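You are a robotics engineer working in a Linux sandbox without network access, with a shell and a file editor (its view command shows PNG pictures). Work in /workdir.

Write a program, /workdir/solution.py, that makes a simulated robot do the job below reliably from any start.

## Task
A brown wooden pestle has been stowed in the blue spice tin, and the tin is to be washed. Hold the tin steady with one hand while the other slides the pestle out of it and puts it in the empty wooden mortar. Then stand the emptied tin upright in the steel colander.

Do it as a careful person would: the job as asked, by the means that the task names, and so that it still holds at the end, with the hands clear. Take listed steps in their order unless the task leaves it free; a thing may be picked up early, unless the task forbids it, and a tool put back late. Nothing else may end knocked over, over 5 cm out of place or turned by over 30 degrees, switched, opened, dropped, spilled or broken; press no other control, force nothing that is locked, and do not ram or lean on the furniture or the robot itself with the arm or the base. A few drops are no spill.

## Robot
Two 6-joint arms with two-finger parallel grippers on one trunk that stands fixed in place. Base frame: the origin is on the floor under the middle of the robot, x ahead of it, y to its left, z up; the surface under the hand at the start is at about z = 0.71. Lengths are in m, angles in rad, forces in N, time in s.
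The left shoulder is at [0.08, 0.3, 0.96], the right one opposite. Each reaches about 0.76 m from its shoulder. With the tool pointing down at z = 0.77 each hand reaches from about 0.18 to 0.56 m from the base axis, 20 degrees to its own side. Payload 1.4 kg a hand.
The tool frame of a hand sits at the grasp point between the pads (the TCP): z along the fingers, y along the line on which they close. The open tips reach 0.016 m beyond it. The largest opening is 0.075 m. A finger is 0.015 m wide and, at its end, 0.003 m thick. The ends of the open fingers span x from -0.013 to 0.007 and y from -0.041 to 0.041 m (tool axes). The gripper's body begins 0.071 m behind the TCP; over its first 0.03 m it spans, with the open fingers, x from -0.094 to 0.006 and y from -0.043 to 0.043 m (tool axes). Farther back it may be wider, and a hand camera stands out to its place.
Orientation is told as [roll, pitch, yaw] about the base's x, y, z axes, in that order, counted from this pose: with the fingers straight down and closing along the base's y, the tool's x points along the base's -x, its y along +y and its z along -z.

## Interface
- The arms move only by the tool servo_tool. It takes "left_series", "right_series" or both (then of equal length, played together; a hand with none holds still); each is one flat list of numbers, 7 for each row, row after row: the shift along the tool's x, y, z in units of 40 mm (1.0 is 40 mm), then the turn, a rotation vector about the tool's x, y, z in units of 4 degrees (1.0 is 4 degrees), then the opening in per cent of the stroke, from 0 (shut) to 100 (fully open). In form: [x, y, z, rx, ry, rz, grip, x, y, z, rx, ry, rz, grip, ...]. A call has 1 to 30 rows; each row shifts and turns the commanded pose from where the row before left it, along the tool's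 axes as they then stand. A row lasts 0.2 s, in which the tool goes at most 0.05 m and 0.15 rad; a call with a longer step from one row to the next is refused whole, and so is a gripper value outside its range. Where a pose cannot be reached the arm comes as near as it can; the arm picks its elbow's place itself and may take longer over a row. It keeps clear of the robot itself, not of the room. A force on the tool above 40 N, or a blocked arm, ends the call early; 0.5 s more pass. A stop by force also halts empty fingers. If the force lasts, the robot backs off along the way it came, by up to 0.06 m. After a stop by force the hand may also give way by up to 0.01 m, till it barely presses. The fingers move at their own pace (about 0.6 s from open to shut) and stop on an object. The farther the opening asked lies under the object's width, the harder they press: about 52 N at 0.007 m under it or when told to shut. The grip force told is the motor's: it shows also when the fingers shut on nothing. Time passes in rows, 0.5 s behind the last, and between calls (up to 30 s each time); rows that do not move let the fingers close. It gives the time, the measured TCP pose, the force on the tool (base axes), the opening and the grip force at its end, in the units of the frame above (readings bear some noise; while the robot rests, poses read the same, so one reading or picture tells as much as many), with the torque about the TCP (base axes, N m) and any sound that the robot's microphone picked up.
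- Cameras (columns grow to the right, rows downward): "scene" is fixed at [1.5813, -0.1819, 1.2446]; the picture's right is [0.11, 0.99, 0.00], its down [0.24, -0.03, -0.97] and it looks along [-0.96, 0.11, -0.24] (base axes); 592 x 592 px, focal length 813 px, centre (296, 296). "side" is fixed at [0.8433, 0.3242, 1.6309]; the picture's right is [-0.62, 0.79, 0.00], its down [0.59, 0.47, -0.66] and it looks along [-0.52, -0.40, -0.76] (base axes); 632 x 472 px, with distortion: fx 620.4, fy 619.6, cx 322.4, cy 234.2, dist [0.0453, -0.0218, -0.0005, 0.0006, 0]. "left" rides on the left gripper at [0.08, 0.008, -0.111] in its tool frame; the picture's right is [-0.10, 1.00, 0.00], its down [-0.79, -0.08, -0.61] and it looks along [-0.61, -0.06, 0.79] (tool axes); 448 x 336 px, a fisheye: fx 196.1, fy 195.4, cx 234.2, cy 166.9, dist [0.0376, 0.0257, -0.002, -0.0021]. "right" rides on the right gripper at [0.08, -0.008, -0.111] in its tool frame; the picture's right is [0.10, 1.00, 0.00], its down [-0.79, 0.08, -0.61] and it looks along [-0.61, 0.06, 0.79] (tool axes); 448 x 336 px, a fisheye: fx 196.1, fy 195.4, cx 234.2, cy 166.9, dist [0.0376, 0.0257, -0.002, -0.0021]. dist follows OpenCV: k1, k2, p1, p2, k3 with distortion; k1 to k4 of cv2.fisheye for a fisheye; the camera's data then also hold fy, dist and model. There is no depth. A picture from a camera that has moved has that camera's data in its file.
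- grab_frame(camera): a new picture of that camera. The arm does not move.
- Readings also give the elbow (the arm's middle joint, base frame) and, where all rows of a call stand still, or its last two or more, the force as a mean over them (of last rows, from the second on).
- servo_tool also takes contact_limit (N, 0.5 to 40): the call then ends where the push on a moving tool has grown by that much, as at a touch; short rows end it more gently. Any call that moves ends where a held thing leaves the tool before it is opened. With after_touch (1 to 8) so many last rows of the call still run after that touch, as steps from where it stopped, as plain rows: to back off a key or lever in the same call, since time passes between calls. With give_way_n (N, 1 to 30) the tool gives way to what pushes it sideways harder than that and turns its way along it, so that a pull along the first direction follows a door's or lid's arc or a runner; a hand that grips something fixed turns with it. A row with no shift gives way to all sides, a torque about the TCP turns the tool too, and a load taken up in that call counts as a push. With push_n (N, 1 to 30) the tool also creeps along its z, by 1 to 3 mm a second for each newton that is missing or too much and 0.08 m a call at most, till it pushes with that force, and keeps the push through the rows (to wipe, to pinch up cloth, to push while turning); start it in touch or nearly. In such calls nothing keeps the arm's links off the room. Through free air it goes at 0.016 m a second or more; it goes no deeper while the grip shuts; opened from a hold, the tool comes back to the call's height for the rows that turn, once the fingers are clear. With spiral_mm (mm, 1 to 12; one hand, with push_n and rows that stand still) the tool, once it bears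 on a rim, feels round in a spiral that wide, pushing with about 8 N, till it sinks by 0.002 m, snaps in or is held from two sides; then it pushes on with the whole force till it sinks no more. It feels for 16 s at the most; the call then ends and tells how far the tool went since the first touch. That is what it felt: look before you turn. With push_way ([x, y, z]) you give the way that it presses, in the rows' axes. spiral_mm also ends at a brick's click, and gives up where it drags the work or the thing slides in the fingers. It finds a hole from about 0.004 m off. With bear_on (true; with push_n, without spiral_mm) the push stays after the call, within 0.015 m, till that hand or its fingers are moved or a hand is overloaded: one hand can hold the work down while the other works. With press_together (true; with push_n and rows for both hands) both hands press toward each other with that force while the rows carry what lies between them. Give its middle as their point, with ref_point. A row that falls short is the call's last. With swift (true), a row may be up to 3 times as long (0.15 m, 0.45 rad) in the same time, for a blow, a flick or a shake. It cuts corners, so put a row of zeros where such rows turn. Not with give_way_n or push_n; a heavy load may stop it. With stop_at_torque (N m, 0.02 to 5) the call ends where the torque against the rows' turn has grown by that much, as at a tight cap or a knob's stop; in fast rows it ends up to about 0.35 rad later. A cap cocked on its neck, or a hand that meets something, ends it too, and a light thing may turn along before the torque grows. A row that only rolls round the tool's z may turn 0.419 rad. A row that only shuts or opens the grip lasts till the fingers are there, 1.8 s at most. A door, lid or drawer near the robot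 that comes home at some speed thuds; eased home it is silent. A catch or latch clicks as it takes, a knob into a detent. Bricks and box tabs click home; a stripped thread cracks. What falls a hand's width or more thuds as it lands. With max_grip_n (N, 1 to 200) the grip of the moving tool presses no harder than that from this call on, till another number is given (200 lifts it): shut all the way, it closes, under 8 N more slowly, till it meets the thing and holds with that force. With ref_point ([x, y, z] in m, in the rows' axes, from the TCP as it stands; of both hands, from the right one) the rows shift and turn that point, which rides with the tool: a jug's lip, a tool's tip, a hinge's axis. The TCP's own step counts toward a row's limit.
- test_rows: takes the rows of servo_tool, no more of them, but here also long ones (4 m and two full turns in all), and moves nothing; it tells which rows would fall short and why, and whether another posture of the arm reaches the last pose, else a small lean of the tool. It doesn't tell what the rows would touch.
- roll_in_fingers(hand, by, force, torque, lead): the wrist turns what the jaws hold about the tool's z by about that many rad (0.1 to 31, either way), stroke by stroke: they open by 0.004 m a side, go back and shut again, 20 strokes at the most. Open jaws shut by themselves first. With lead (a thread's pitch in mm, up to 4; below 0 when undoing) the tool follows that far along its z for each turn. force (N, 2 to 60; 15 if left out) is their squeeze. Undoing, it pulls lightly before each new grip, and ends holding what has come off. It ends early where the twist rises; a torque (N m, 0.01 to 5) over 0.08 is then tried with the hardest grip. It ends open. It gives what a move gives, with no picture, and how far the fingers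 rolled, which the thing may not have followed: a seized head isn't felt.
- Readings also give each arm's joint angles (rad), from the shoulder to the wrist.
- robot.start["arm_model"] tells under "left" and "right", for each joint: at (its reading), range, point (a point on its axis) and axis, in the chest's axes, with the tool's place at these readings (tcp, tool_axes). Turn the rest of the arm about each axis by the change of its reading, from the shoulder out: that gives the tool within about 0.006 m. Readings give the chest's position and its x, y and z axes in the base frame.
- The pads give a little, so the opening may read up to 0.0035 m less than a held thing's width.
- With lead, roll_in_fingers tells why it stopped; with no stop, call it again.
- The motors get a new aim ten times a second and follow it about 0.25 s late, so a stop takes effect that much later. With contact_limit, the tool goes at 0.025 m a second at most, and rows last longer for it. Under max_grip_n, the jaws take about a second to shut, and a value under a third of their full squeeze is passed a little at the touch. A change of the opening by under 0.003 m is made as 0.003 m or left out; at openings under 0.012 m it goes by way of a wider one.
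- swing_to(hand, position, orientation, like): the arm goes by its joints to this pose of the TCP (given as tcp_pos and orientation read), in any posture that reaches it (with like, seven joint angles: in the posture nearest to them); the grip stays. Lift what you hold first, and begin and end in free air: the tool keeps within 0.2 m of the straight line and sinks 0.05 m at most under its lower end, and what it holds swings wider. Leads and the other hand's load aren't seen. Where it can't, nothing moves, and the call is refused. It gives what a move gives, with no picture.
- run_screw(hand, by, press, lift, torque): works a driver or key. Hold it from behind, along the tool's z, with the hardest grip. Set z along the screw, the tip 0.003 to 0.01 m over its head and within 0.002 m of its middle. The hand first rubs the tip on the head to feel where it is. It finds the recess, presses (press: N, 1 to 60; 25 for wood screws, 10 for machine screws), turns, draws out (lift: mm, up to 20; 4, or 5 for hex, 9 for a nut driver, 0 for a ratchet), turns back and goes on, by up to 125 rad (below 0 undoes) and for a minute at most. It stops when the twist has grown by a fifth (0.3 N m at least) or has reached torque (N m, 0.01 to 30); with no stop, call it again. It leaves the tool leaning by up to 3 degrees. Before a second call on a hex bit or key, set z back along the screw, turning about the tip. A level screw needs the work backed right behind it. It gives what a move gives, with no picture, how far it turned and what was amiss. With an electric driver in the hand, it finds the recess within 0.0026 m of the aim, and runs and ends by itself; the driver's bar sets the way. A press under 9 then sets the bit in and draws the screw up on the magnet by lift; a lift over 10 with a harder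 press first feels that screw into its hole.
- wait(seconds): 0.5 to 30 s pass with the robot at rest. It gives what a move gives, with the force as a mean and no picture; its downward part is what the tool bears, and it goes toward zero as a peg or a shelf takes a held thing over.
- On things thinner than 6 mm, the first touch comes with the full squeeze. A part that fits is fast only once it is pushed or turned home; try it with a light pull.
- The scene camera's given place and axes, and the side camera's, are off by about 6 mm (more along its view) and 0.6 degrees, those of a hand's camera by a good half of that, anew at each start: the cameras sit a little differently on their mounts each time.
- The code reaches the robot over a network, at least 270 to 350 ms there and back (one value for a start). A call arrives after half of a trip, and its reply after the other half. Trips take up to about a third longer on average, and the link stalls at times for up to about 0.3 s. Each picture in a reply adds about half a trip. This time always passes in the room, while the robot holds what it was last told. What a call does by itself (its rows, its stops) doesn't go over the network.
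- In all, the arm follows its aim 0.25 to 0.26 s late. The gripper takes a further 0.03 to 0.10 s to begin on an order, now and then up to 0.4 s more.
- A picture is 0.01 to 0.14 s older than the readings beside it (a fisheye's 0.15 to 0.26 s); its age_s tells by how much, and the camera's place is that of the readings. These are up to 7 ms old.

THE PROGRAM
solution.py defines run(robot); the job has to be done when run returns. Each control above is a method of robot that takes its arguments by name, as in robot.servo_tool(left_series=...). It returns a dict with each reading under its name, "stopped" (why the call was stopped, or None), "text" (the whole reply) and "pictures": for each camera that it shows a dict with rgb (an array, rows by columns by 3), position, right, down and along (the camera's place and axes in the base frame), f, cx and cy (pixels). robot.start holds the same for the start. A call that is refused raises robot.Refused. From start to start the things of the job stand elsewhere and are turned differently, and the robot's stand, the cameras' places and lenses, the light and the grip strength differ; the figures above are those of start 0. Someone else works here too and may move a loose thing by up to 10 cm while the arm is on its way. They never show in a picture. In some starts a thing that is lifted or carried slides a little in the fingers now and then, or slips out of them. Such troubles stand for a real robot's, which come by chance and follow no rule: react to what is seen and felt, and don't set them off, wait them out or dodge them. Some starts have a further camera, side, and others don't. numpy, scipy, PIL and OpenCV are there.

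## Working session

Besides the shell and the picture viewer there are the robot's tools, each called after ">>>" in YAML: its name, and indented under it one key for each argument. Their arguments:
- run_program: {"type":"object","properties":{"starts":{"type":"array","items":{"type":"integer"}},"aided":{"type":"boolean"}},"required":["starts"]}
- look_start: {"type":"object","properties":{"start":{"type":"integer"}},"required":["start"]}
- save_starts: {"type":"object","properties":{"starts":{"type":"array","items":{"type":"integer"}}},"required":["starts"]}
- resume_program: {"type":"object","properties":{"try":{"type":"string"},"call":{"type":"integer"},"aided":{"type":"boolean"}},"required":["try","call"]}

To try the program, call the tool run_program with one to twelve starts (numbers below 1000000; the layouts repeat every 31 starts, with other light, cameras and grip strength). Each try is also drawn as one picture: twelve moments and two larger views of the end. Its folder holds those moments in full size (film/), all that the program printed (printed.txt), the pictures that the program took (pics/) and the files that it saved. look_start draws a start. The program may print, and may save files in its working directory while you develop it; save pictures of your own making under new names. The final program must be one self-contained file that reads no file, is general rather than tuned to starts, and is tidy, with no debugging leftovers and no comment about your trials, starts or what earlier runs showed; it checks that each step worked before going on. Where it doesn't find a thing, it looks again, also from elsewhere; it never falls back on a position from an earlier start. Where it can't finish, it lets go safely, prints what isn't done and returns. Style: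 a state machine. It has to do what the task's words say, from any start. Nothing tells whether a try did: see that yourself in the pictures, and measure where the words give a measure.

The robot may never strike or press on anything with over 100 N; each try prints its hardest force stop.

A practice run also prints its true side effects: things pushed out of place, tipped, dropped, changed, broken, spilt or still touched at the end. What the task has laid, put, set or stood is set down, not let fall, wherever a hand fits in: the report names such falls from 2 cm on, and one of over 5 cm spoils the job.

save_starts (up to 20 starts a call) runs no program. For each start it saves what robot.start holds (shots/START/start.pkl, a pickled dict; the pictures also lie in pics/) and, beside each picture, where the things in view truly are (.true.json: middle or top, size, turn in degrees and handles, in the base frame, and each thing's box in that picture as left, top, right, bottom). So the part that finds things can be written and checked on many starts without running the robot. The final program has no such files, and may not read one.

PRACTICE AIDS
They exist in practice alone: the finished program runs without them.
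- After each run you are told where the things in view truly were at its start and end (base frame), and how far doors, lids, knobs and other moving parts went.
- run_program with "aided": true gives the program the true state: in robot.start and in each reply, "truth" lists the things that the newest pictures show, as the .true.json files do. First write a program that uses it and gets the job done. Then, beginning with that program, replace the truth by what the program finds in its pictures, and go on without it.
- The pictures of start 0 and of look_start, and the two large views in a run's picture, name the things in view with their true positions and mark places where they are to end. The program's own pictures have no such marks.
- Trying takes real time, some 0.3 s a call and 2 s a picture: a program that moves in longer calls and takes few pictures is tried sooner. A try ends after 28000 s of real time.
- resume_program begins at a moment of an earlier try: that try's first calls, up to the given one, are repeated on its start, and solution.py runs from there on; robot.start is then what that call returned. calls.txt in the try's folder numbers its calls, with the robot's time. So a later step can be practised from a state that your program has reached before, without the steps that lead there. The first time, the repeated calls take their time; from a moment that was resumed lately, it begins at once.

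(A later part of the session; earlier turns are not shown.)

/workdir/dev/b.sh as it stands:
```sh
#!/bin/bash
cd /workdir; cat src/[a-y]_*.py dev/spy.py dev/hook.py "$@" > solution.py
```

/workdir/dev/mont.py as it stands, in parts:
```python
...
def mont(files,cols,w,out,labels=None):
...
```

>>> run_program:
  starts: [427,428,429,430,431,432,433,434,435,436,437,438]
  aided: false

```text
start 427: the program ran to its end; ended at 310 s after 231 calls; force stops 0; side effects: none; picture: runs/027_start427/film.png
truly, at the start (base frame, m): anise tin middle [0.596, 0.0, 0.79], turned -90.0 degrees; wooden pestle middle [0.596, 0.0, 0.826], turned -90.0 degrees; wooden mortar middle [0.567, -0.228, 0.761], turned 123.0 degrees; colander middle [0.437, 0.302, 0.772], turned -126.0 degrees; tin lid middle [0.476, -0.4, 0.72], turned -90.0 degrees; wind guard middle [0.45, -0.715, 0.809], turned -90.0 degrees; bottle cap middle [0.83, -0.342, 0.902], turned -90.0 degrees; clay pot middle [0.445, -0.735, 0.844], turned -115.0 degrees; jar lid middle [0.821, -0.242, 0.785], turned -20.0 degrees; fish sauce bottle middle [0.83, -0.342, 0.81], turned -90.0 degrees
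truly, at the end (base frame, m): anise tin middle [0.44, 0.303, 0.812], turned -67.0 degrees; wooden pestle middle [0.537, -0.21, 0.817], turned -150.0 degrees; wooden mortar middle [0.567, -0.228, 0.761], turned 123.0 degrees; colander middle [0.437, 0.302, 0.772], turned -126.0 degrees; tin lid middle [0.476, -0.4, 0.72], turned -90.0 degrees
grip_pestle: the right hand was stopped: row 2 (row 2: the arm would meet the other arm; short by 0.004 m and 0.0 rad)
take_tin: the tin slid in the fingers
place_tin: the tin slipped out of the left hand
Done: the pestle is in the mortar and the tin stands in the colander.

start 428: the program ran to its end; ended at 241 s after 199 calls; force stops 0; side effects: none; picture: runs/027_start428/film.png
truly, at the start (base frame, m): anise tin middle [0.519, 0.05, 0.79], turned -90.0 degrees; wooden pestle middle [0.519, 0.05, 0.826], turned -90.0 degrees; wooden mortar middle [0.598, -0.224, 0.761], turned -82.0 degrees; colander middle [0.467, 0.39, 0.772], turned -90.0 degrees; tin lid middle [0.399, -0.35, 0.72], turned -90.0 degrees; bottle cap middle [0.753, -0.292, 0.902], turned -90.0 degrees; fish sauce bottle middle [0.753, -0.292, 0.81], turned -90.0 degrees; jar lid middle [0.744, -0.192, 0.785], turned -20.0 degrees; wind guard middle [0.5, -0.665, 0.809], turned -90.0 degrees; sugar jar middle [0.743, -0.192, 0.746], turned -20.0 degrees; clay pot middle [0.495, -0.685, 0.844], turned -115.0 degrees; jar lid middle [0.748, -0.103, 0.785], turned -80.0 degrees; gas stove middle [0.499, -0.713, 0.76], turned -90.0 degrees; salt jar middle [0.748, -0.102, 0.746], turned -80.0 degrees
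truly, at the end (base frame, m): anise tin middle [0.468, 0.392, 0.812], turned -58.0 degrees; wooden pestle middle [0.579, -0.255, 0.819], turned -171.0 degrees; wooden mortar middle [0.598, -0.224, 0.761], turned -82.0 degrees; colander middle [0.467, 0.39, 0.772], turned -90.0 degrees; tin lid middle [0.399, -0.35, 0.72], turned -90.0 degrees
take_tin: the tin slid in the fingers
take_tin: the tin slid in the fingers
Done: the pestle is in the mortar and the tin stands in the colander.

start 429: the program ran to its end; ended at 171 s after 141 calls; force stops 0; side effects: none; picture: runs/027_start429/film.png
truly, at the start (base frame, m): anise tin middle [0.59, -0.067, 0.79], turned -90.0 degrees; wooden pestle middle [0.59, -0.067, 0.826], turned -90.0 degrees; wooden mortar middle [0.55, -0.307, 0.761], turned 79.0 degrees; colander middle [0.502, 0.212, 0.772], turned 90.0 degrees
truly, at the end (base frame, m): anise tin middle [0.503, 0.211, 0.812], turned -74.0 degrees; wooden pestle middle [0.529, -0.335, 0.817], turned -120.0 degrees; wooden mortar middle [0.55, -0.307, 0.761], turned 79.0 degrees; colander middle [0.502, 0.212, 0.772], turned 90.0 degrees; tin lid middle [0.47, -0.467, 0.72], turned -90.0 degrees
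Done: the pestle is in the mortar and the tin stands in the colander.

start 430: the program ran to its end; ended at 164 s after 136 calls; force stops 0; side effects: none; picture: runs/027_start430/film.png
truly, at the start (base frame, m): anise tin middle [0.574, -0.05, 0.79], turned -90.0 degrees; wooden pestle middle [0.574, -0.05, 0.826], turned -90.0 degrees; wooden mortar middle [0.556, -0.252, 0.761], turned -151.0 degrees; colander middle [0.456, 0.266, 0.772], turned 140.0 degrees; tin lid middle [0.454, -0.45, 0.72], turned -90.0 degrees; jar lid middle [0.799, -0.292, 0.785], turned -20.0 degrees; bottle cap middle [0.808, -0.392, 0.902], turned -90.0 degrees; sugar jar middle [0.798, -0.292, 0.746], turned -20.0 degrees; jar lid middle [0.803, -0.203, 0.785], turned -80.0 degrees; fish sauce bottle middle [0.808, -0.392, 0.81], turned -90.0 degrees; salt jar middle [0.803, -0.202, 0.746], turned -80.0 degrees
truly, at the end (base frame, m): anise tin middle [0.46, 0.264, 0.812], turned -61.0 degrees; wooden pestle middle [0.535, -0.281, 0.818], turned -87.0 degrees; wooden mortar middle [0.556, -0.252, 0.761], turned -151.0 degrees; colander middle [0.456, 0.266, 0.772], turned 140.0 degrees; tin lid middle [0.454, -0.45, 0.72], turned -90.0 degrees
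Done: the pestle is in the mortar and the tin stands in the colander.

start 431: the program ran to its end; ended at 173 s after 144 calls; force stops 0; side effects: none; picture: runs/027_start431/film.png
truly, at the start (base frame, m): anise tin middle [0.59, -0.095, 0.79], turned -90.0 degrees; wooden pestle middle [0.59, -0.095, 0.826], turned -90.0 degrees; wooden mortar middle [0.643, -0.349, 0.761], turned 63.0 degrees; colander middle [0.468, 0.172, 0.772], turned 171.0 degrees; tin lid middle [0.47, -0.495, 0.72], turned -90.0 degrees; jar lid middle [0.815, -0.337, 0.785], turned -20.0 degrees; wind guard middle [0.5, -0.715, 0.809], turned -90.0 degrees; jar lid middle [0.819, -0.248, 0.785], turned -80.0 degrees; sugar jar middle [0.814, -0.337, 0.746], turned -20.0 degrees; clay pot middle [0.495, -0.735, 0.844], turned -115.0 degrees; bottle cap middle [0.824, -0.437, 0.902], turned -90.0 degrees; salt jar middle [0.819, -0.247, 0.746], turned -80.0 degrees
truly, at the end (base frame, m): anise tin middle [0.471, 0.169, 0.812], turned -88.0 degrees; wooden pestle middle [0.61, -0.337, 0.818], turned -134.0 degrees; wooden mortar middle [0.643, -0.349, 0.761], turned 63.0 degrees; colander middle [0.468, 0.172, 0.772], turned 171.0 degrees; tin lid middle [0.47, -0.495, 0.72], turned -90.0 degrees
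Done: the pestle is in the mortar and the tin stands in the colander.

start 432: the program ran to its end; ended at 171 s after 136 calls; force stops 0; side effects: none; picture: runs/027_start432/film.png
truly, at the start (base frame, m): anise tin middle [0.59, -0.073, 0.79], turned -90.0 degrees; wooden pestle middle [0.59, -0.073, 0.826], turned -90.0 degrees; wooden mortar middle [0.62, -0.209, 0.761], turned 173.0 degrees; colander middle [0.49, 0.208, 0.772], turned 102.0 degrees; tin lid middle [0.47, -0.473, 0.72], turned -90.0 degrees; jar lid middle [0.815, -0.315, 0.785], turned -20.0 degrees; wind guard middle [0.5, -0.715, 0.809], turned -90.0 degrees; jar lid middle [0.819, -0.226, 0.785], turned -80.0 degrees; bottle cap middle [0.824, -0.415, 0.902], turned -90.0 degrees; sugar jar middle [0.814, -0.315, 0.746], turned -20.0 degrees; clay pot middle [0.495, -0.735, 0.844], turned -115.0 degrees
truly, at the end (base frame, m): anise tin middle [0.494, 0.207, 0.812], turned -76.0 degrees; wooden pestle middle [0.595, -0.234, 0.817], turned -54.0 degrees; wooden mortar middle [0.62, -0.209, 0.761], turned 173.0 degrees; colander middle [0.49, 0.208, 0.772], turned 102.0 degrees; tin lid middle [0.47, -0.473, 0.72], turned -90.0 degrees
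Done: the pestle is in the mortar and the tin stands in the colander.

start 433: the program ran to its end; ended at 224 s after 169 calls; force stops 0; side effects: none; picture: runs/027_start433/film.png
truly, at the start (base frame, m): anise tin middle [0.59, -0.015, 0.79], turned -90.0 degrees; wooden pestle middle [0.59, -0.015, 0.826], turned -90.0 degrees; wooden mortar middle [0.654, -0.189, 0.761], turned 174.0 degrees; colander middle [0.548, 0.273, 0.772], turned -89.0 degrees; tin lid middle [0.47, -0.415, 0.72], turned -90.0 degrees; wind guard middle [0.5, -0.665, 0.809], turned -90.0 degrees; clay pot middle [0.495, -0.685, 0.844], turned -115.0 degrees; gas stove middle [0.499, -0.713, 0.76], turned -90.0 degrees; bottle cap middle [0.824, -0.357, 0.902], turned -90.0 degrees; jar lid middle [0.815, -0.257, 0.785], turned -20.0 degrees; fish sauce bottle middle [0.824, -0.357, 0.81], turned -90.0 degrees; sugar jar middle [0.814, -0.257, 0.746], turned -20.0 degrees
truly, at the end (base frame, m): anise tin middle [0.551, 0.272, 0.812], turned -68.0 degrees; wooden pestle middle [0.629, -0.214, 0.817], turned -72.0 degrees; wooden mortar middle [0.654, -0.189, 0.761], turned 174.0 degrees; colander middle [0.548, 0.273, 0.772], turned -89.0 degrees; tin lid middle [0.47, -0.415, 0.72], turned -90.0 degrees
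take_tin: the tin slid in the fingers
Done: the pestle is in the mortar and the tin stands in the colander.

start 434: the program ran to its end; ended at 176 s after 135 calls; force stops 0; side effects: none; picture: runs/027_start434/film.png
truly, at the start (base frame, m): anise tin middle [0.54, -0.045, 0.79], turned -90.0 degrees; wooden pestle middle [0.54, -0.045, 0.826], turned -90.0 degrees; wooden mortar middle [0.514, -0.242, 0.761], turned 46.0 degrees; colander middle [0.443, 0.179, 0.772], turned -178.0 degrees; tin lid middle [0.42, -0.445, 0.72], turned -90.0 degrees; jar lid middle [0.765, -0.287, 0.785], turned -20.0 degrees; bottle cap middle [0.774, -0.387, 0.902], turned -90.0 degrees; sugar jar middle [0.764, -0.287, 0.746], turned -20.0 degrees; jar lid middle [0.769, -0.198, 0.785], turned -80.0 degrees; fish sauce bottle middle [0.774, -0.387, 0.81], turned -90.0 degrees; salt jar middle [0.769, -0.197, 0.746], turned -80.0 degrees; wind guard middle [0.45, -0.715, 0.809], turned -90.0 degrees; clay pot middle [0.445, -0.735, 0.844], turned -115.0 degrees
truly, at the end (base frame, m): anise tin middle [0.444, 0.179, 0.812], turned -102.0 degrees; wooden pestle middle [0.504, -0.276, 0.818], turned -140.0 degrees; wooden mortar middle [0.514, -0.242, 0.761], turned 46.0 degrees; colander middle [0.443, 0.179, 0.772], turned -178.0 degrees; tin lid middle [0.42, -0.445, 0.72], turned -90.0 degrees
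Done: the pestle is in the mortar and the tin stands in the colander.

start 435: the program ran to its end; ended at 184 s after 137 calls; force stops 0; side effects: none; picture: runs/027_start435/film.png
truly, at the start (base frame, m): anise tin middle [0.674, 0.0, 0.79], turned -90.0 degrees; wooden pestle middle [0.674, 0.0, 0.826], turned -90.0 degrees; wooden mortar middle [0.611, -0.189, 0.761], turned 62.0 degrees; colander middle [0.511, 0.244, 0.772], turned -99.0 degrees; tin lid middle [0.554, -0.4, 0.72], turned -90.0 degrees; wind guard middle [0.5, -0.715, 0.809], turned -90.0 degrees; clay pot middle [0.495, -0.735, 0.844], turned -115.0 degrees
truly, at the end (base frame, m): anise tin middle [0.517, 0.241, 0.812], turned -89.0 degrees; wooden pestle middle [0.606, -0.223, 0.817], turned -124.0 degrees; wooden mortar middle [0.611, -0.189, 0.761], turned 62.0 degrees; colander middle [0.511, 0.244, 0.772], turned -99.0 degrees; tin lid middle [0.554, -0.4, 0.72], turned -90.0 degrees
truly, parts that move: cartridge cover turns from 0 (shut) to 100 (open) degrees: -0 at the start, -0 to -0 on the way, -0 at the end
Done: the pestle is in the mortar and the tin stands in the colander.

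start 436: the program ran to its end; ended at 176 s after 136 calls; force stops 0; side effects: none; picture: runs/027_start436/film.png
truly, at the start (base frame, m): anise tin middle [0.59, -0.062, 0.79], turned -90.0 degrees; wooden pestle middle [0.59, -0.062, 0.826], turned -90.0 degrees; wooden mortar middle [0.63, -0.314, 0.761], turned -4.0 degrees; colander middle [0.486, 0.251, 0.772], turned -161.0 degrees; tin lid middle [0.47, -0.462, 0.72], turned -90.0 degrees; jar lid middle [0.815, -0.304, 0.785], turned -20.0 degrees; wind guard middle [0.5, -0.715, 0.809], turned -90.0 degrees; bottle cap middle [0.824, -0.404, 0.902], turned -90.0 degrees; jar lid middle [0.819, -0.215, 0.785], turned -80.0 degrees; sugar jar middle [0.814, -0.304, 0.746], turned -20.0 degrees; clay pot middle [0.495, -0.735, 0.844], turned -115.0 degrees
truly, at the end (base frame, m): anise tin middle [0.49, 0.249, 0.812], turned -77.0 degrees; wooden pestle middle [0.601, -0.333, 0.818], turned -97.0 degrees; wooden mortar middle [0.63, -0.314, 0.761], turned -4.0 degrees; colander middle [0.486, 0.251, 0.772], turned -161.0 degrees; tin lid middle [0.47, -0.462, 0.72], turned -90.0 degrees
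Done: the pestle is in the mortar and the tin stands in the colander.

start 437: the program ran to its end; ended at 171 s after 137 calls; force stops 0; side effects: none; picture: runs/027_start437/film.png
truly, at the start (base frame, m): anise tin middle [0.662, -0.05, 0.79], turned -90.0 degrees; wooden pestle middle [0.662, -0.05, 0.826], turned -90.0 degrees; wooden mortar middle [0.591, -0.285, 0.761], turned 0.0 degrees; colander middle [0.622, 0.18, 0.772], turned -90.0 degrees; tin lid middle [0.542, -0.45, 0.72], turned -90.0 degrees
truly, at the end (base frame, m): anise tin middle [0.624, 0.181, 0.812], turned -79.0 degrees; wooden pestle middle [0.582, -0.319, 0.818], turned -140.0 degrees; wooden mortar middle [0.591, -0.285, 0.761], turned 0.0 degrees; colander middle [0.622, 0.18, 0.772], turned -90.0 degrees; tin lid middle [0.542, -0.45, 0.72], turned -90.0 degrees
truly, parts that move: cartridge cover turns from 0 (shut) to 100 (open) degrees: -0 at the start, -0 to -0 on the way, -0 at the end
Done: the pestle is in the mortar and the tin stands in the colander.

start 438: the program ran to its end; ended at 184 s after 148 calls; force stops 0; side effects: none; picture: runs/027_start438/film.png
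truly, at the start (base frame, m): anise tin middle [0.56, 0.0, 0.79], turned -90.0 degrees; wooden pestle middle [0.56, 0.0, 0.826], turned -90.0 degrees; wooden mortar middle [0.601, -0.299, 0.761], turned -128.0 degrees; colander middle [0.477, 0.236, 0.772], turned 104.0 degrees; tin lid middle [0.44, -0.4, 0.72], turned -90.0 degrees; bottle cap middle [0.793, -0.342, 0.902], turned -90.0 degrees; jar lid middle [0.784, -0.242, 0.785], turned -20.0 degrees; fish sauce bottle middle [0.793, -0.342, 0.81], turned -90.0 degrees; sugar jar middle [0.783, -0.242, 0.746], turned -20.0 degrees; jar lid middle [0.788, -0.153, 0.785], turned -80.0 degrees; wind guard middle [0.5, -0.715, 0.809], turned -90.0 degrees; salt jar middle [0.788, -0.152, 0.746], turned -80.0 degrees; clay pot middle [0.495, -0.735, 0.844], turned -115.0 degrees
truly, at the end (base frame, m): anise tin middle [0.481, 0.235, 0.812], turned -89.0 degrees; wooden pestle middle [0.569, -0.285, 0.817], turned -148.0 degrees; wooden mortar middle [0.601, -0.299, 0.761], turned -128.0 degrees; colander middle [0.477, 0.236, 0.772], turned 104.0 degrees; tin lid middle [0.44, -0.4, 0.72], turned -90.0 degrees
Done: the pestle is in the mortar and the tin stands in the colander.
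```

View /workdir/runs/027_start427/film.png

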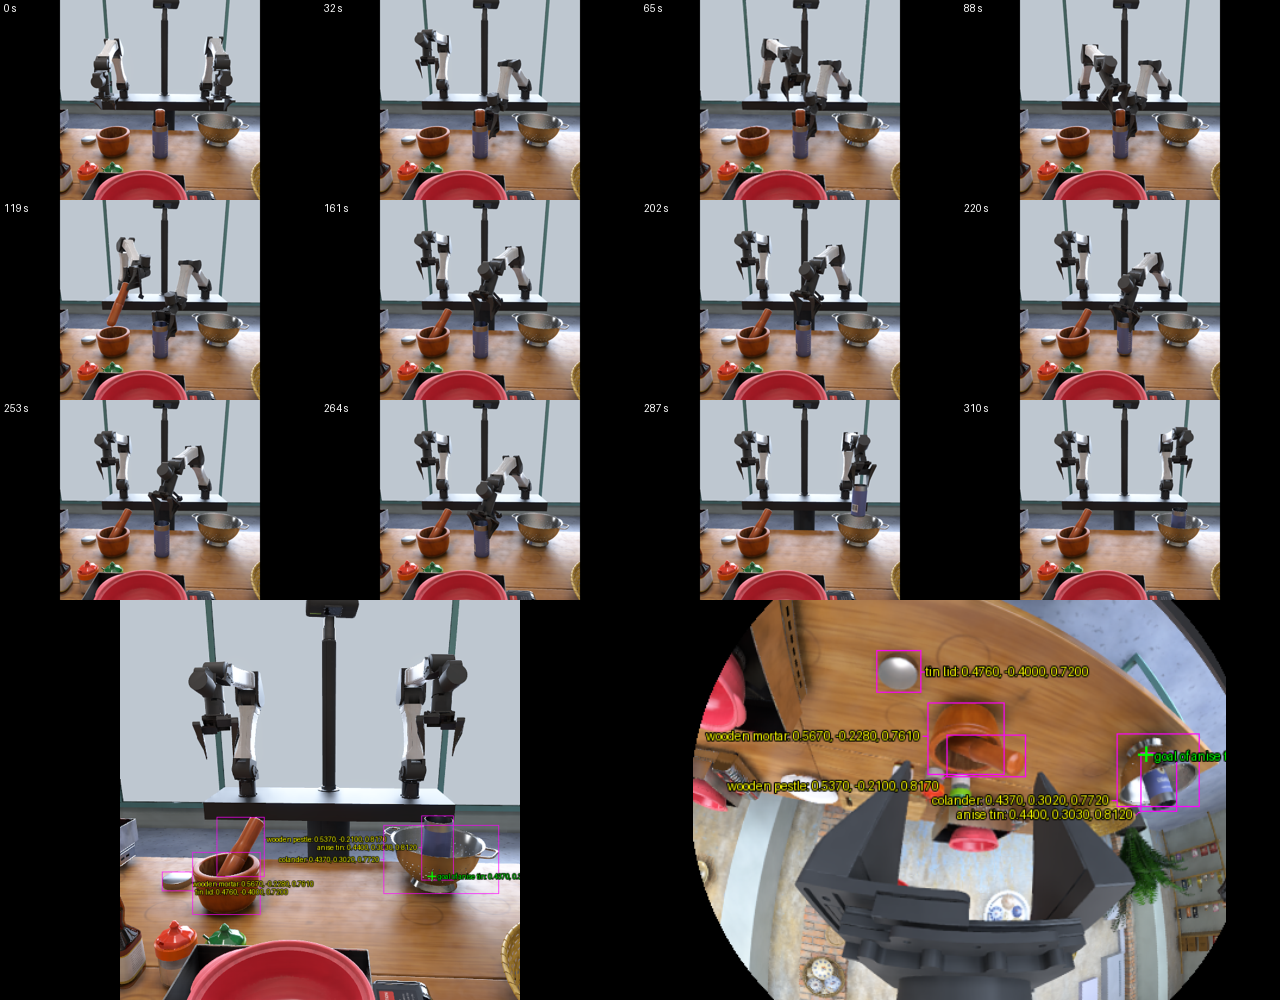

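>>> run_program:
  starts: [439,440,441,442,443,444,445]
  aided: false

```text
start 439: the program ran to its end; ended at 173 s after 136 calls; force stops 0; side effects: none; picture: runs/028_start439/film.png
truly, at the start (base frame, m): anise tin middle [0.63, 0.0, 0.79], turned -90.0 degrees; wooden pestle middle [0.63, 0.0, 0.826], turned -90.0 degrees; wooden mortar middle [0.613, -0.217, 0.761], turned 99.0 degrees; colander middle [0.488, 0.232, 0.772], turned 2.0 degrees; tin lid middle [0.51, -0.4, 0.72], turned -90.0 degrees; wind guard middle [0.5, -0.715, 0.809], turned -90.0 degrees; clay pot middle [0.495, -0.735, 0.844], turned -115.0 degrees
truly, at the end (base frame, m): anise tin middle [0.491, 0.232, 0.812], turned -93.0 degrees; wooden pestle middle [0.6, -0.25, 0.818], turned -138.0 degrees; wooden mortar middle [0.613, -0.217, 0.761], turned 99.0 degrees; colander middle [0.488, 0.232, 0.772], turned 2.0 degrees; tin lid middle [0.51, -0.4, 0.72], turned -90.0 degrees
Done: the pestle is in the mortar and the tin stands in the colander.

start 440: the program ran to its end; ended at 234 s after 168 calls; force stops 0; side effects: none; picture: runs/028_start440/film.png
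truly, at the start (base frame, m): anise tin middle [0.54, -0.093, 0.79], turned -90.0 degrees; wooden pestle middle [0.54, -0.093, 0.826], turned -90.0 degrees; wooden mortar middle [0.506, -0.252, 0.761], turned 2.0 degrees; colander middle [0.452, 0.215, 0.772], turned -68.0 degrees; tin lid middle [0.42, -0.493, 0.72], turned -90.0 degrees; jar lid middle [0.765, -0.335, 0.785], turned -20.0 degrees; jar lid middle [0.769, -0.246, 0.785], turned -80.0 degrees; sugar jar middle [0.764, -0.335, 0.746], turned -20.0 degrees; bottle cap middle [0.774, -0.435, 0.902], turned -90.0 degrees; salt jar middle [0.769, -0.245, 0.746], turned -80.0 degrees; fish sauce bottle middle [0.774, -0.435, 0.81], turned -90.0 degrees
truly, at the end (base frame, m): anise tin middle [0.445, 0.209, 0.812], turned -42.0 degrees; wooden pestle middle [0.495, -0.285, 0.818], turned -92.0 degrees; wooden mortar middle [0.506, -0.252, 0.761], turned 2.0 degrees; colander middle [0.452, 0.215, 0.772], turned -68.0 degrees; tin lid middle [0.42, -0.493, 0.72], turned -90.0 degrees
hold_tin: the left hand missed the tin
Done: the pestle is in the mortar and the tin stands in the colander.

start 441: the program ran to its end; ended at 192 s after 145 calls; force stops 0; side effects: none; picture: runs/028_start441/film.png
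truly, at the start (base frame, m): anise tin middle [0.636, 0.0, 0.79], turned -90.0 degrees; wooden pestle middle [0.636, 0.0, 0.826], turned -90.0 degrees; wooden mortar middle [0.492, -0.195, 0.761], turned 126.0 degrees; colander middle [0.499, 0.331, 0.772], turned 136.0 degrees; tin lid middle [0.516, -0.4, 0.72], turned -90.0 degrees; wind guard middle [0.5, -0.715, 0.809], turned -90.0 degrees; clay pot middle [0.495, -0.735, 0.844], turned -115.0 degrees
truly, at the end (base frame, m): anise tin middle [0.502, 0.331, 0.812], turned -65.0 degrees; wooden pestle middle [0.469, -0.169, 0.818], turned -135.0 degrees; wooden mortar middle [0.492, -0.195, 0.761], turned 125.0 degrees; colander middle [0.499, 0.331, 0.772], turned 136.0 degrees; tin lid middle [0.516, -0.4, 0.72], turned -90.0 degrees
Done: the pestle is in the mortar and the tin stands in the colander.

start 442: the program ran to its end; ended at 180 s after 145 calls; force stops 0; side effects: none; picture: runs/028_start442/film.png
truly, at the start (base frame, m): anise tin middle [0.64, -0.108, 0.79], turned -90.0 degrees; wooden pestle middle [0.64, -0.108, 0.826], turned -90.0 degrees; wooden mortar middle [0.511, -0.277, 0.761], turned 58.0 degrees; colander middle [0.575, 0.113, 0.772], turned 96.0 degrees; tin lid middle [0.52, -0.508, 0.72], turned -90.0 degrees; wind guard middle [0.55, -0.715, 0.809], turned -90.0 degrees
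truly, at the end (base frame, m): anise tin middle [0.571, 0.115, 0.812], turned -99.0 degrees; wooden pestle middle [0.493, -0.308, 0.818], turned -116.0 degrees; wooden mortar middle [0.511, -0.277, 0.761], turned 58.0 degrees; colander middle [0.575, 0.113, 0.772], turned 96.0 degrees; tin lid middle [0.52, -0.508, 0.72], turned -90.0 degrees
Done: the pestle is in the mortar and the tin stands in the colander.

start 443: the program ran to its end; ended at 211 s after 160 calls; force stops 0; side effects: none; picture: runs/028_start443/film.png
truly, at the start (base frame, m): anise tin middle [0.676, 0.0, 0.79], turned -90.0 degrees; wooden pestle middle [0.676, 0.0, 0.826], turned -90.0 degrees; wooden mortar middle [0.723, -0.307, 0.761], turned 179.0 degrees; colander middle [0.594, 0.256, 0.772], turned -81.0 degrees; tin lid middle [0.556, -0.4, 0.72], turned -90.0 degrees; wind guard middle [0.5, -0.715, 0.809], turned -90.0 degrees; clay pot middle [0.495, -0.735, 0.844], turned -115.0 degrees
truly, at the end (base frame, m): anise tin middle [0.589, 0.257, 0.812], turned -78.0 degrees; wooden pestle middle [0.714, -0.341, 0.818], turned -107.0 degrees; wooden mortar middle [0.723, -0.307, 0.761], turned 179.0 degrees; colander middle [0.594, 0.256, 0.772], turned -81.0 degrees; tin lid middle [0.556, -0.4, 0.72], turned -90.0 degrees
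truly, parts that move: cartridge cover turns from 0 (shut) to 100 (open) degrees: -0 at the start, -0 to -0 on the way, -0 at the end
place_pestle: the right hand cannot reach [ 0.68 -0.4   0.96]
Done: the pestle is in the mortar and the tin stands in the colander.

start 444: the program ran to its end; ended at 170 s after 135 calls; force stops 0; side effects: none; picture: runs/028_start444/film.png
truly, at the start (base frame, m): anise tin middle [0.554, 0.0, 0.79], turned -90.0 degrees; wooden pestle middle [0.554, 0.0, 0.826], turned -90.0 degrees; wooden mortar middle [0.517, -0.148, 0.761], turned 11.0 degrees; colander middle [0.514, 0.23, 0.772], turned -90.0 degrees; tin lid middle [0.434, -0.4, 0.72], turned -90.0 degrees; bottle cap middle [0.788, -0.342, 0.902], turned -90.0 degrees; jar lid middle [0.779, -0.242, 0.785], turned -20.0 degrees; fish sauce bottle middle [0.788, -0.342, 0.81], turned -90.0 degrees; sugar jar middle [0.778, -0.242, 0.746], turned -20.0 degrees; jar lid middle [0.783, -0.153, 0.785], turned -80.0 degrees; wind guard middle [0.5, -0.715, 0.809], turned -90.0 degrees; salt jar middle [0.783, -0.152, 0.746], turned -80.0 degrees; clay pot middle [0.495, -0.735, 0.844], turned -115.0 degrees
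truly, at the end (base frame, m): anise tin middle [0.518, 0.228, 0.812], turned -80.0 degrees; wooden pestle middle [0.507, -0.181, 0.818], turned -85.0 degrees; wooden mortar middle [0.517, -0.148, 0.761], turned 11.0 degrees; colander middle [0.514, 0.23, 0.772], turned -90.0 degrees; tin lid middle [0.434, -0.4, 0.72], turned -90.0 degrees
Done: the pestle is in the mortar and the tin stands in the colander.

start 445: the program ran to its end; ended at 180 s after 142 calls; force stops 0; side effects: none; picture: runs/028_start445/film.png
truly, at the start (base frame, m): anise tin middle [0.54, -0.024, 0.79], turned -90.0 degrees; wooden pestle middle [0.54, -0.024, 0.826], turned -90.0 degrees; wooden mortar middle [0.586, -0.261, 0.761], turned 72.0 degrees; colander middle [0.45, 0.175, 0.772], turned -5.0 degrees; tin lid middle [0.42, -0.424, 0.72], turned -90.0 degrees; wind guard middle [0.45, -0.665, 0.809], turned -90.0 degrees; jar lid middle [0.765, -0.266, 0.785], turned -20.0 degrees; bottle cap middle [0.774, -0.366, 0.902], turned -90.0 degrees; clay pot middle [0.445, -0.685, 0.844], turned -115.0 degrees; sugar jar middle [0.764, -0.266, 0.746], turned -20.0 degrees; fish sauce bottle middle [0.774, -0.366, 0.81], turned -90.0 degrees; jar lid middle [0.769, -0.177, 0.785], turned -80.0 degrees; gas stove middle [0.449, -0.713, 0.76], turned -90.0 degrees; salt jar middle [0.769, -0.176, 0.746], turned -80.0 degrees
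truly, at the end (base frame, m): anise tin middle [0.451, 0.175, 0.812], turned -45.0 degrees; wooden pestle middle [0.562, -0.286, 0.817], turned -138.0 degrees; wooden mortar middle [0.586, -0.261, 0.761], turned 72.0 degrees; colander middle [0.45, 0.175, 0.772], turned -5.0 degrees; tin lid middle [0.42, -0.424, 0.72], turned -90.0 degrees; clay pot middle [0.445, -0.685, 0.844], turned -115.0 degrees; wind guard middle [0.45, -0.665, 0.809], turned -90.0 degrees
Done: the pestle is in the mortar and the tin stands in the colander.
```

View /workdir/runs/028_start440/film.png

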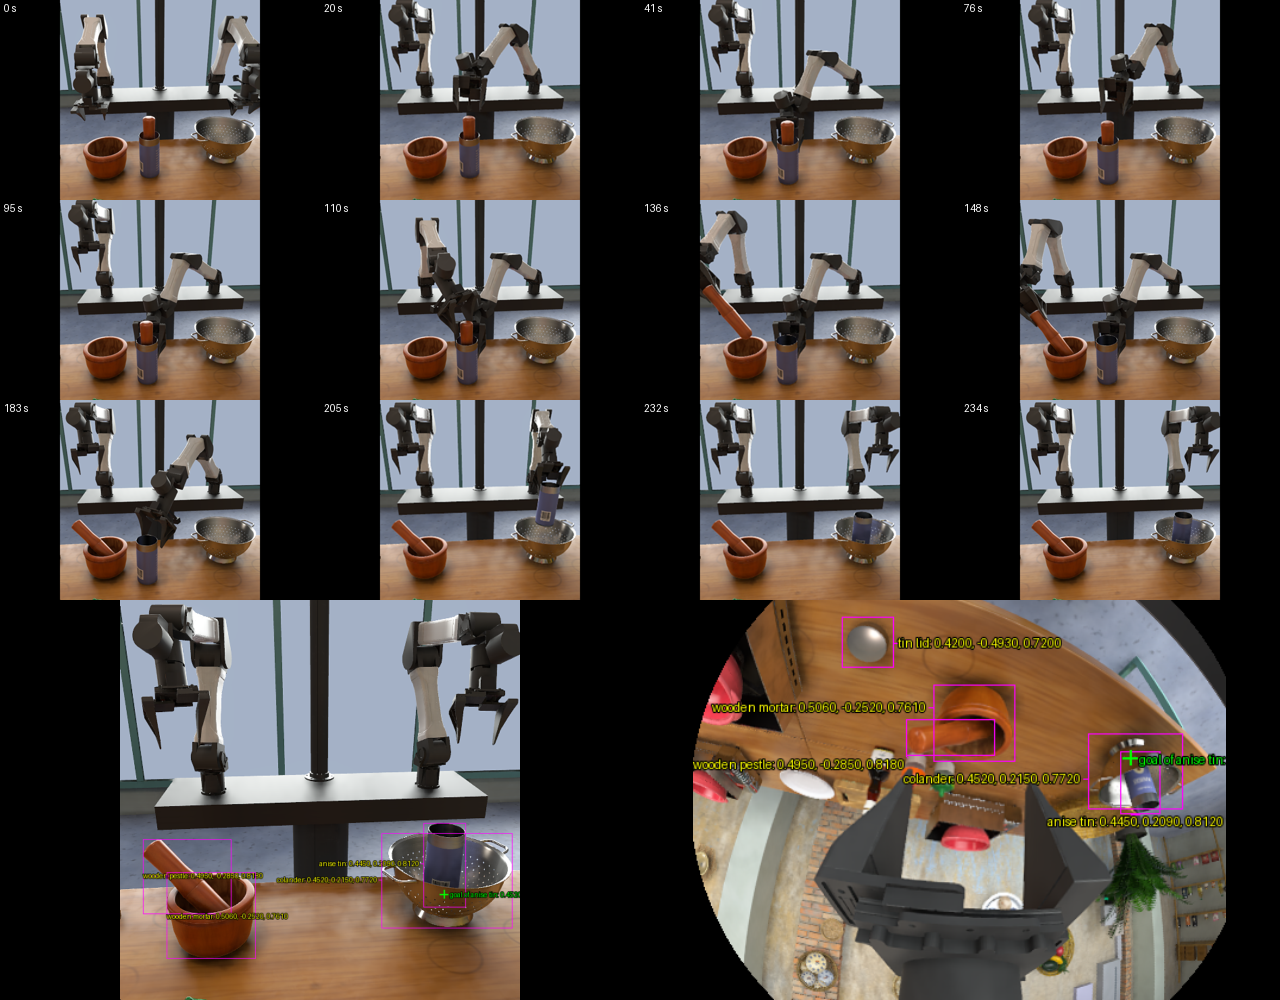

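```bash
cd /workdir/runs/028_start440; cut -c1-200 calls.txt | sed -n 1,60p | tr '\n' ';'; echo; ls pics | head -70 | tr '\n' ' '; cat ../../dev/mont.py
```

```text
1 0.2 s grab_frame;2 0.8 s grab_frame;3 1.2 s grab_frame;4 1.7 s grab_frame;5 6.4 s servo_tool;6 12.6 s servo_tool;7 19.6 s servo_tool;8 19.9 s grab_frame;9 20.4 s grab_frame;10 20.9 s grab_frame;11 24.0 s servo_tool;12 24.5 s grab_frame;13 25.0 s grab_frame;14 25.5 s grab_frame;15 28.2 s servo_tool;16 28.5 s grab_frame;17 29.0 s grab_frame;18 29.5 s grab_frame;19 31.4 s servo_tool;20 31.7 s grab_frame;21 32.2 s grab_frame;22 32.7 s grab_frame;23 34.6 s servo_tool;24 34.9 s grab_frame;25 35.4 s grab_frame;26 35.8 s grab_frame;27 38.3 s servo_tool;28 40.6 s servo_tool;29 42.7 s servo_tool;30 50.1 s servo_tool;31 50.4 s grab_frame;32 50.9 s grab_frame;33 51.4 s grab_frame;34 51.8 s grab_frame;35 70.2 s servo_tool;36 76.0 s servo_tool;37 76.3 s grab_frame;38 76.8 s grab_frame;39 77.2 s grab_frame;40 80.4 s servo_tool;41 80.8 s grab_frame;42 81.2 s grab_frame;43 81.7 s grab_frame;44 84.4 s servo_tool;45 84.7 s grab_frame;46 85.2 s grab_frame;47 85.7 s grab_frame;48 87.7 s servo_tool;49 88.0 s grab_frame;50 88.4 s grab_frame;51 88.9 s grab_frame;52 90.8 s servo_tool;53 91.2 s grab_frame;54 91.7 s grab_frame;55 92.2 s grab_frame;56 94.3 s servo_tool;57 94.7 s grab_frame;58 95.2 s grab_frame;59 95.6 s grab_frame;60 98.8 s servo_tool;
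000_left.json 000_left.png 000_right.json 000_right.png 000_scene.json 000_scene.png 000_side.json 000_side.png 001_scene.json 001_scene.png 002_side.json 002_side.png 003_left.json 003_left.png 004_right.json 004_right.png 011_scene.json 011_scene.png 012_side.json 012_side.png 013_left.json 013_left.png 015_scene.json 015_scene.png 016_side.json 016_side.png 017_left.json 017_left.png 019_scene.json 019_scene.png 020_side.json 020_side.png 021_left.json 021_left.png 023_scene.json 023_scene.png 024_side.json 024_side.png 025_left.json 025_left.png 027_scene.json 027_scene.png 028_side.json 028_side.png 029_left.json 029_left.png 036_scene.json 036_scene.png 037_side.json 037_side.png 038_left.json 038_left.png 039_right.json 039_right.png 044_scene.json 044_scene.png 045_side.json 045_side.png 046_left.json 046_left.png 048_scene.json 048_scene.png 049_side.json 049_side.png 050_left.json 050_left.png 052_scene.json 052_scene.png 053_side.json 053_side.png import sys,cv2,numpy as np
def mont(files,cols,w,out,labels=None):
    ims=[]
    for i,f in enumerate(files):
        im=cv2.imread(f) if isinstance(f,str) else f
        h=int(im.shape[0]*w/im.shape[1]); im=cv2.resize(im,(w,h),interpolation=cv2.INTER_AREA if w<im.shape[1] else cv2.INTER_CUBIC)
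        if labels: cv2.putText(im,str(labels[i]),(3,15),0,0.5,(0,0,0),3);cv2.putText(im,str(labels[i]),(3,15),0,0.5,(0,255,255),1)
        ims.append(im)
    H=max(i.shape[0] for i in ims)
    ims=[np.pad(i,((0,H-i.shape[0]),(0,0),(0,0))) for i in ims]
    while len(ims)%cols: ims.append(ims[0]*0)
    cv2.imwrite(out,np.vstack([np.hstack(ims[i:i+cols]) for i in range(0,len(ims),cols)]))
if __name__=='__main__':
    out,cols,w=sys.argv[1],int(sys.argv[2]),int(sys.argv[3])
    mont(sys.argv[4:],cols,w,out,[f[-28:] for f in sys.argv[4:]])
```

```bash
cd /workdir/runs/028_start440/pics; python - <<'E'
import sys; sys.path.insert(0,'/workdir/dev')
from mont import mont
import cv2
L=['017_left','021_left','025_left','029_left']
S=['020_side','024_side','028_side','037_side']
C=['019_scene','023_scene','027_scene','036_scene']
ims=[cv2.imread(f+'.png') for f in L]+[cv2.imread(f+'.png') for f in S]+[cv2.imread(f+'.png')[280:560,100:470] for f in C]
mont(ims,4,448,'/workdir/dev/m440.png',L+S+C)
E
```

```text
(no output)
```

View /workdir/dev/m440.png

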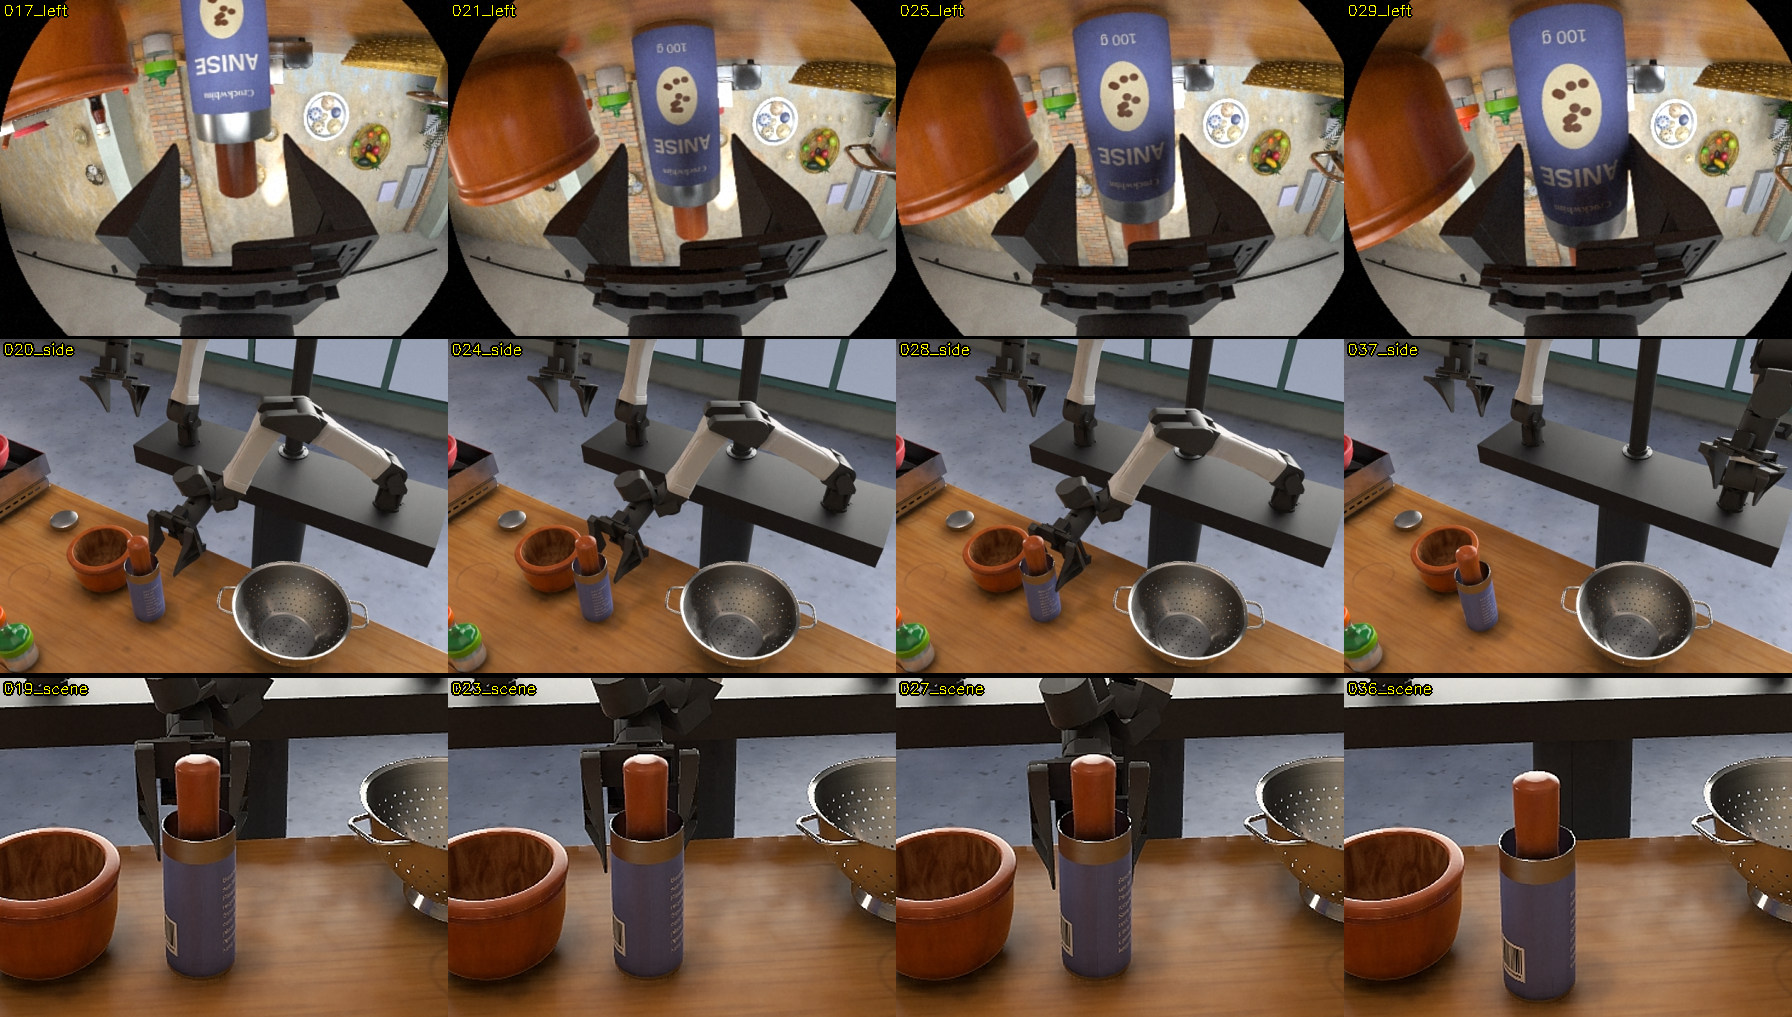

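```bash
cd /workdir/runs/028_start440/pics; ls *left.png | head -20 | tr '\n' ' '; cat 029_left.json; echo; cat ../../../dev/replay.py; echo ------; cat ../../../dev/spy.py; echo -----; cat ../../../dev/hook.py
```

```text
000_left.png 003_left.png 013_left.png 017_left.png 021_left.png 025_left.png 029_left.png 038_left.png 046_left.png 050_left.png 054_left.png 058_left.png 062_left.png 066_left.png 123_left.png 132_left.png 136_left.png 140_left.png 144_left.png 148_left.png {"position": [0.3986, -0.0802, 0.751], "right": [0.0614, 0.9918, 0.1117], "down": [-0.4299, -0.0746, 0.8998], "along": [0.9008, -0.1033, 0.4218], "f": 196.1, "cx": 234.2, "cy": 166.9, "fy": 195.4, "dist": [0.0376, 0.0257, -0.002, -0.0021], "model": "fisheye", "age_s": 0.247}
from lib import *
class End(BaseException): pass
class Replay:
    class Refused(Exception): pass
    def __init__(s,run):
        s.L=pickle.load(open(glob.glob('/workdir/runs/%s*/log.pkl'%run)[0],'rb')); s.start=s.L[0][2]; s.i=0; s.stop=10**9
    def __getattr__(s,n):
        def g(**k):
            if n=='test_rows' and (s.i+1>=len(s.L) or s.L[s.i+1][0]!=n): return {'text':'every row is in reach'}
            s.i+=1
            while s.i<len(s.L) and s.L[s.i][0]=='test_rows' and n!='test_rows': s.i+=1
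            if s.i>=len(s.L) or s.i>s.stop: raise End()
            if s.L[s.i][0]!=n: print('replay differs at',s.i,s.L[s.i][0],n); raise End()
            return s.L[s.i][2]
        return g
def truth(L,i,name):
    for j in range(i,-1,-1):
        for x in L[j][2].get('truth') or []:
            if x['name']==name: return x
def snapviews(run,n):
    """views and sightings of the look that ended with call n, as fitted"""
    d=glob.glob('/workdir/runs/%s*/'%run)[0]; L=pickle.load(open(d+'log.pkl','rb')); S=[s for s in pickle.load(open(d+'snap.pkl','rb')) if s['n']==n+1][-1]
    V={}
    for j,c in enumerate(S['cams']):
        pic=L[n-len(S['cams'])+1+j][2]['pictures'][c]; b=S['bodies'][c]
        V[c]=View(pic,Body(Pose(*S['after']['bodies'][c]),0,0),Pose(b[3],b[4])); V[c].hide_behind(S['balls'])
    T={};sights=[]
    m,c=Mortar(),Colander(); ti=Tin(m,c)
    for t in(m,c,ti,Pestle(ti,m,c)):
        if S['after']['things'][t.name] is None: continue
        t.pose=Pose(*S['after']['things'][t.name]); T[t.name]=t
        for v in V.values():
            s=Sighting(v,t,Body(t.pose,0,0),0.01); s.measure(3); sights.append(s)
    return V,T,sights,L
------

import pickle
LOG=[]
class Spy:
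    def __init__(s,r): s.r=r; s.start=r.start; s.Refused=r.Refused; s.truth=r.start.get('truth'); LOG.append(('start',{},r.start))
    def __getattr__(s,n):
        f=getattr(s.r,n)
        def g(**k):
            r=f(**k); LOG.append((n,k,r)); s.truth=r.get('truth',s.truth); return r
        return g
    def true(s,n):
        for t in s.truth or []:
            if n in t['name'] and 'lid' not in t['name']: return t['centre'],t['tilt']
def mm(v): return np.round(np.asarray(v)*1000,1)
def dg(R): return np.round(np.degrees(turn_of(R)),1)
def run_exp(robot):
    robot=Spy(robot)
    try: exp(robot)
    finally: pickle.dump(LOG,open('log.pkl','wb'))
-----

import time,traceback,builtins
TRACE=open('trace.txt','w')
def print(*a,**k):
    builtins.print(*a,file=TRACE,flush=True)
    if not str(a[0]).startswith((' ','STATE')): builtins.print('#%d'%(len(LOG)-1),*a)
NAMES={'tin':'anise tin','pestle':'wooden pestle','mortar':'wooden mortar','colander':'colander'}
SPY=[None]; SNAP=[]
def _truth(t):
    for x in SPY[0].truth or []:
        if x['name']==NAMES[t.name]: return x
_refine=Scene.refine
def refine(self,views):
    SNAP.append(dict(n=len(LOG),cams=list(views),things={t.name:(t.pose and (t.pose.p,t.pose.R),t.stirred,t.base and t.base.name) for t in self.things},
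        bodies={n:(v.body.p,v.body.R,v.body.spread,v.mount.p,v.mount.R) for n,v in views.items()},balls=np.vstack([h.balls() for h in self.hands])))
    _refine(self,views); out=[]
    SNAP[-1]['after']=dict(things={t.name:t.pose and (t.pose.p,t.pose.R) for t in self.things},bodies={n:(v.body.p,v.body.R) for n,v in views.items()})
    for t in self.things:
        if not t.pose: continue
        x=_truth(t); c=t.pose.out([0,0,t.height/2])
        s='%s %.2f'%(t.name[:3],t.seen)
        if x: s+=' e%s'%(np.round(1000*(c-x['centre'])).astype(int).tolist())+(' t%.0f/%d'%(t.pose.tilt,x['tilt']) if t.name in('tin','pestle') else '')
        else: s+=' %s t%.0f'%(np.round(1000*c).astype(int).tolist(),t.pose.tilt)
        if t.carried: s+=' ih%s'%np.round(1000*t.local.into(np.zeros(3))).astype(int).tolist()
        out.append(s)
    print('  #%d look'%(len(LOG)-1),' | '.join(out),*['%s%s%s'%(h.name[0],np.round(1000*h.error.p).astype(int).tolist(),dg(h.error.R).tolist()) for h in self.hands if h.name in views])
Scene.refine=refine
_follow=Hand.follow
def follow(self,path,**o):
    st=_follow(self,path,**o); G=self.true(self.chain.forward(path[-1])[0]); r=LOG[-1][2]
    print('  #%d %s n%d at'%(len(LOG)-1,self.name[0],len(path)),np.round(self.pose.p,3),'miss',mm(G.into(self.pose.p)),dg(G.R.T@self.pose.R),'F',r[self.name+'_wrist_force'],'w',self.width,st or '')
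    return st
Hand.follow=follow
_take=Job.take
def take(self,g,*a,**k):
    print(' take',g.thing.name,g.hand.name,'h',round(g.height,3),'az',g.azimuth,'pitch',g.pitch,'cost %.2f'%g.cost); _take(self,g,*a,**k); print(' took',g.hand.width,LOG[-4][2].get(g.hand.name+'_grasp_force'))
Job.take=take
_sd=Job.set_down
def sd(self,p):
    print(' place',p.thing.name,np.round(p.foot,3),'az',p.azimuth,'lean',round(heading(p.R[:,2])),'cost %.2f'%p.cost); _sd(self,p)
Job.set_down=sd
for _n in [n for n in vars(Job) if n in('survey','hold_tin','grip_pestle','draw_pestle','place_pestle','regrip_tin','take_tin','place_tin','bring_tin','recover','finish','fetch_pestle','give_up','look_elsewhere','make_room','straighten_pestle')]:
    def _w(n,f):
        def g(self):
            print('STATE',n,'#%d'%(len(LOG)-1),'cpu %.0f'%time.process_time()); return f(self)
        g.__name__=n; setattr(Job,n,g)
    _w(_n,getattr(Job,_n))
def run(robot):
    robot=Spy(robot); SPY[0]=robot
    try: Job(robot).work()
    except Exception: print(traceback.format_exc()[-700:])
    finally: pickle.dump(LOG,open('log.pkl','wb')); pickle.dump(SNAP,open('snap.pkl','wb'))
import sys
```

```bash
cd /workdir; bash dev/b.sh; tail -3 solution.py
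```

```text
    except Exception: print(traceback.format_exc()[-700:])
    finally: pickle.dump(LOG,open('log.pkl','wb')); pickle.dump(SNAP,open('snap.pkl','wb'))
import sys
```

>>> run_program:
  starts: [440]
  aided: true

```text
start 440: the program ran to its end; ended at 187 s after 147 calls; force stops 0; side effects: none; picture: runs/029_start440/film.png
truly, at the start (base frame, m): anise tin middle [0.54, -0.093, 0.79], turned -90.0 degrees; wooden pestle middle [0.54, -0.093, 0.826], turned -90.0 degrees; wooden mortar middle [0.506, -0.252, 0.761], turned 2.0 degrees; colander middle [0.452, 0.215, 0.772], turned -68.0 degrees; tin lid middle [0.42, -0.493, 0.72], turned -90.0 degrees; jar lid middle [0.765, -0.335, 0.785], turned -20.0 degrees; jar lid middle [0.769, -0.246, 0.785], turned -80.0 degrees; sugar jar middle [0.764, -0.335, 0.746], turned -20.0 degrees; bottle cap middle [0.774, -0.435, 0.902], turned -90.0 degrees; salt jar middle [0.769, -0.245, 0.746], turned -80.0 degrees; fish sauce bottle middle [0.774, -0.435, 0.81], turned -90.0 degrees
truly, at the end (base frame, m): anise tin middle [0.45, 0.209, 0.812], turned -64.0 degrees; wooden pestle middle [0.48, -0.275, 0.818], turned -89.0 degrees; wooden mortar middle [0.506, -0.252, 0.761], turned 2.0 degrees; colander middle [0.452, 0.215, 0.772], turned -68.0 degrees; tin lid middle [0.42, -0.493, 0.72], turned -90.0 degrees
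#147 Done: the pestle is in the mortar and the tin stands in the colander.
```

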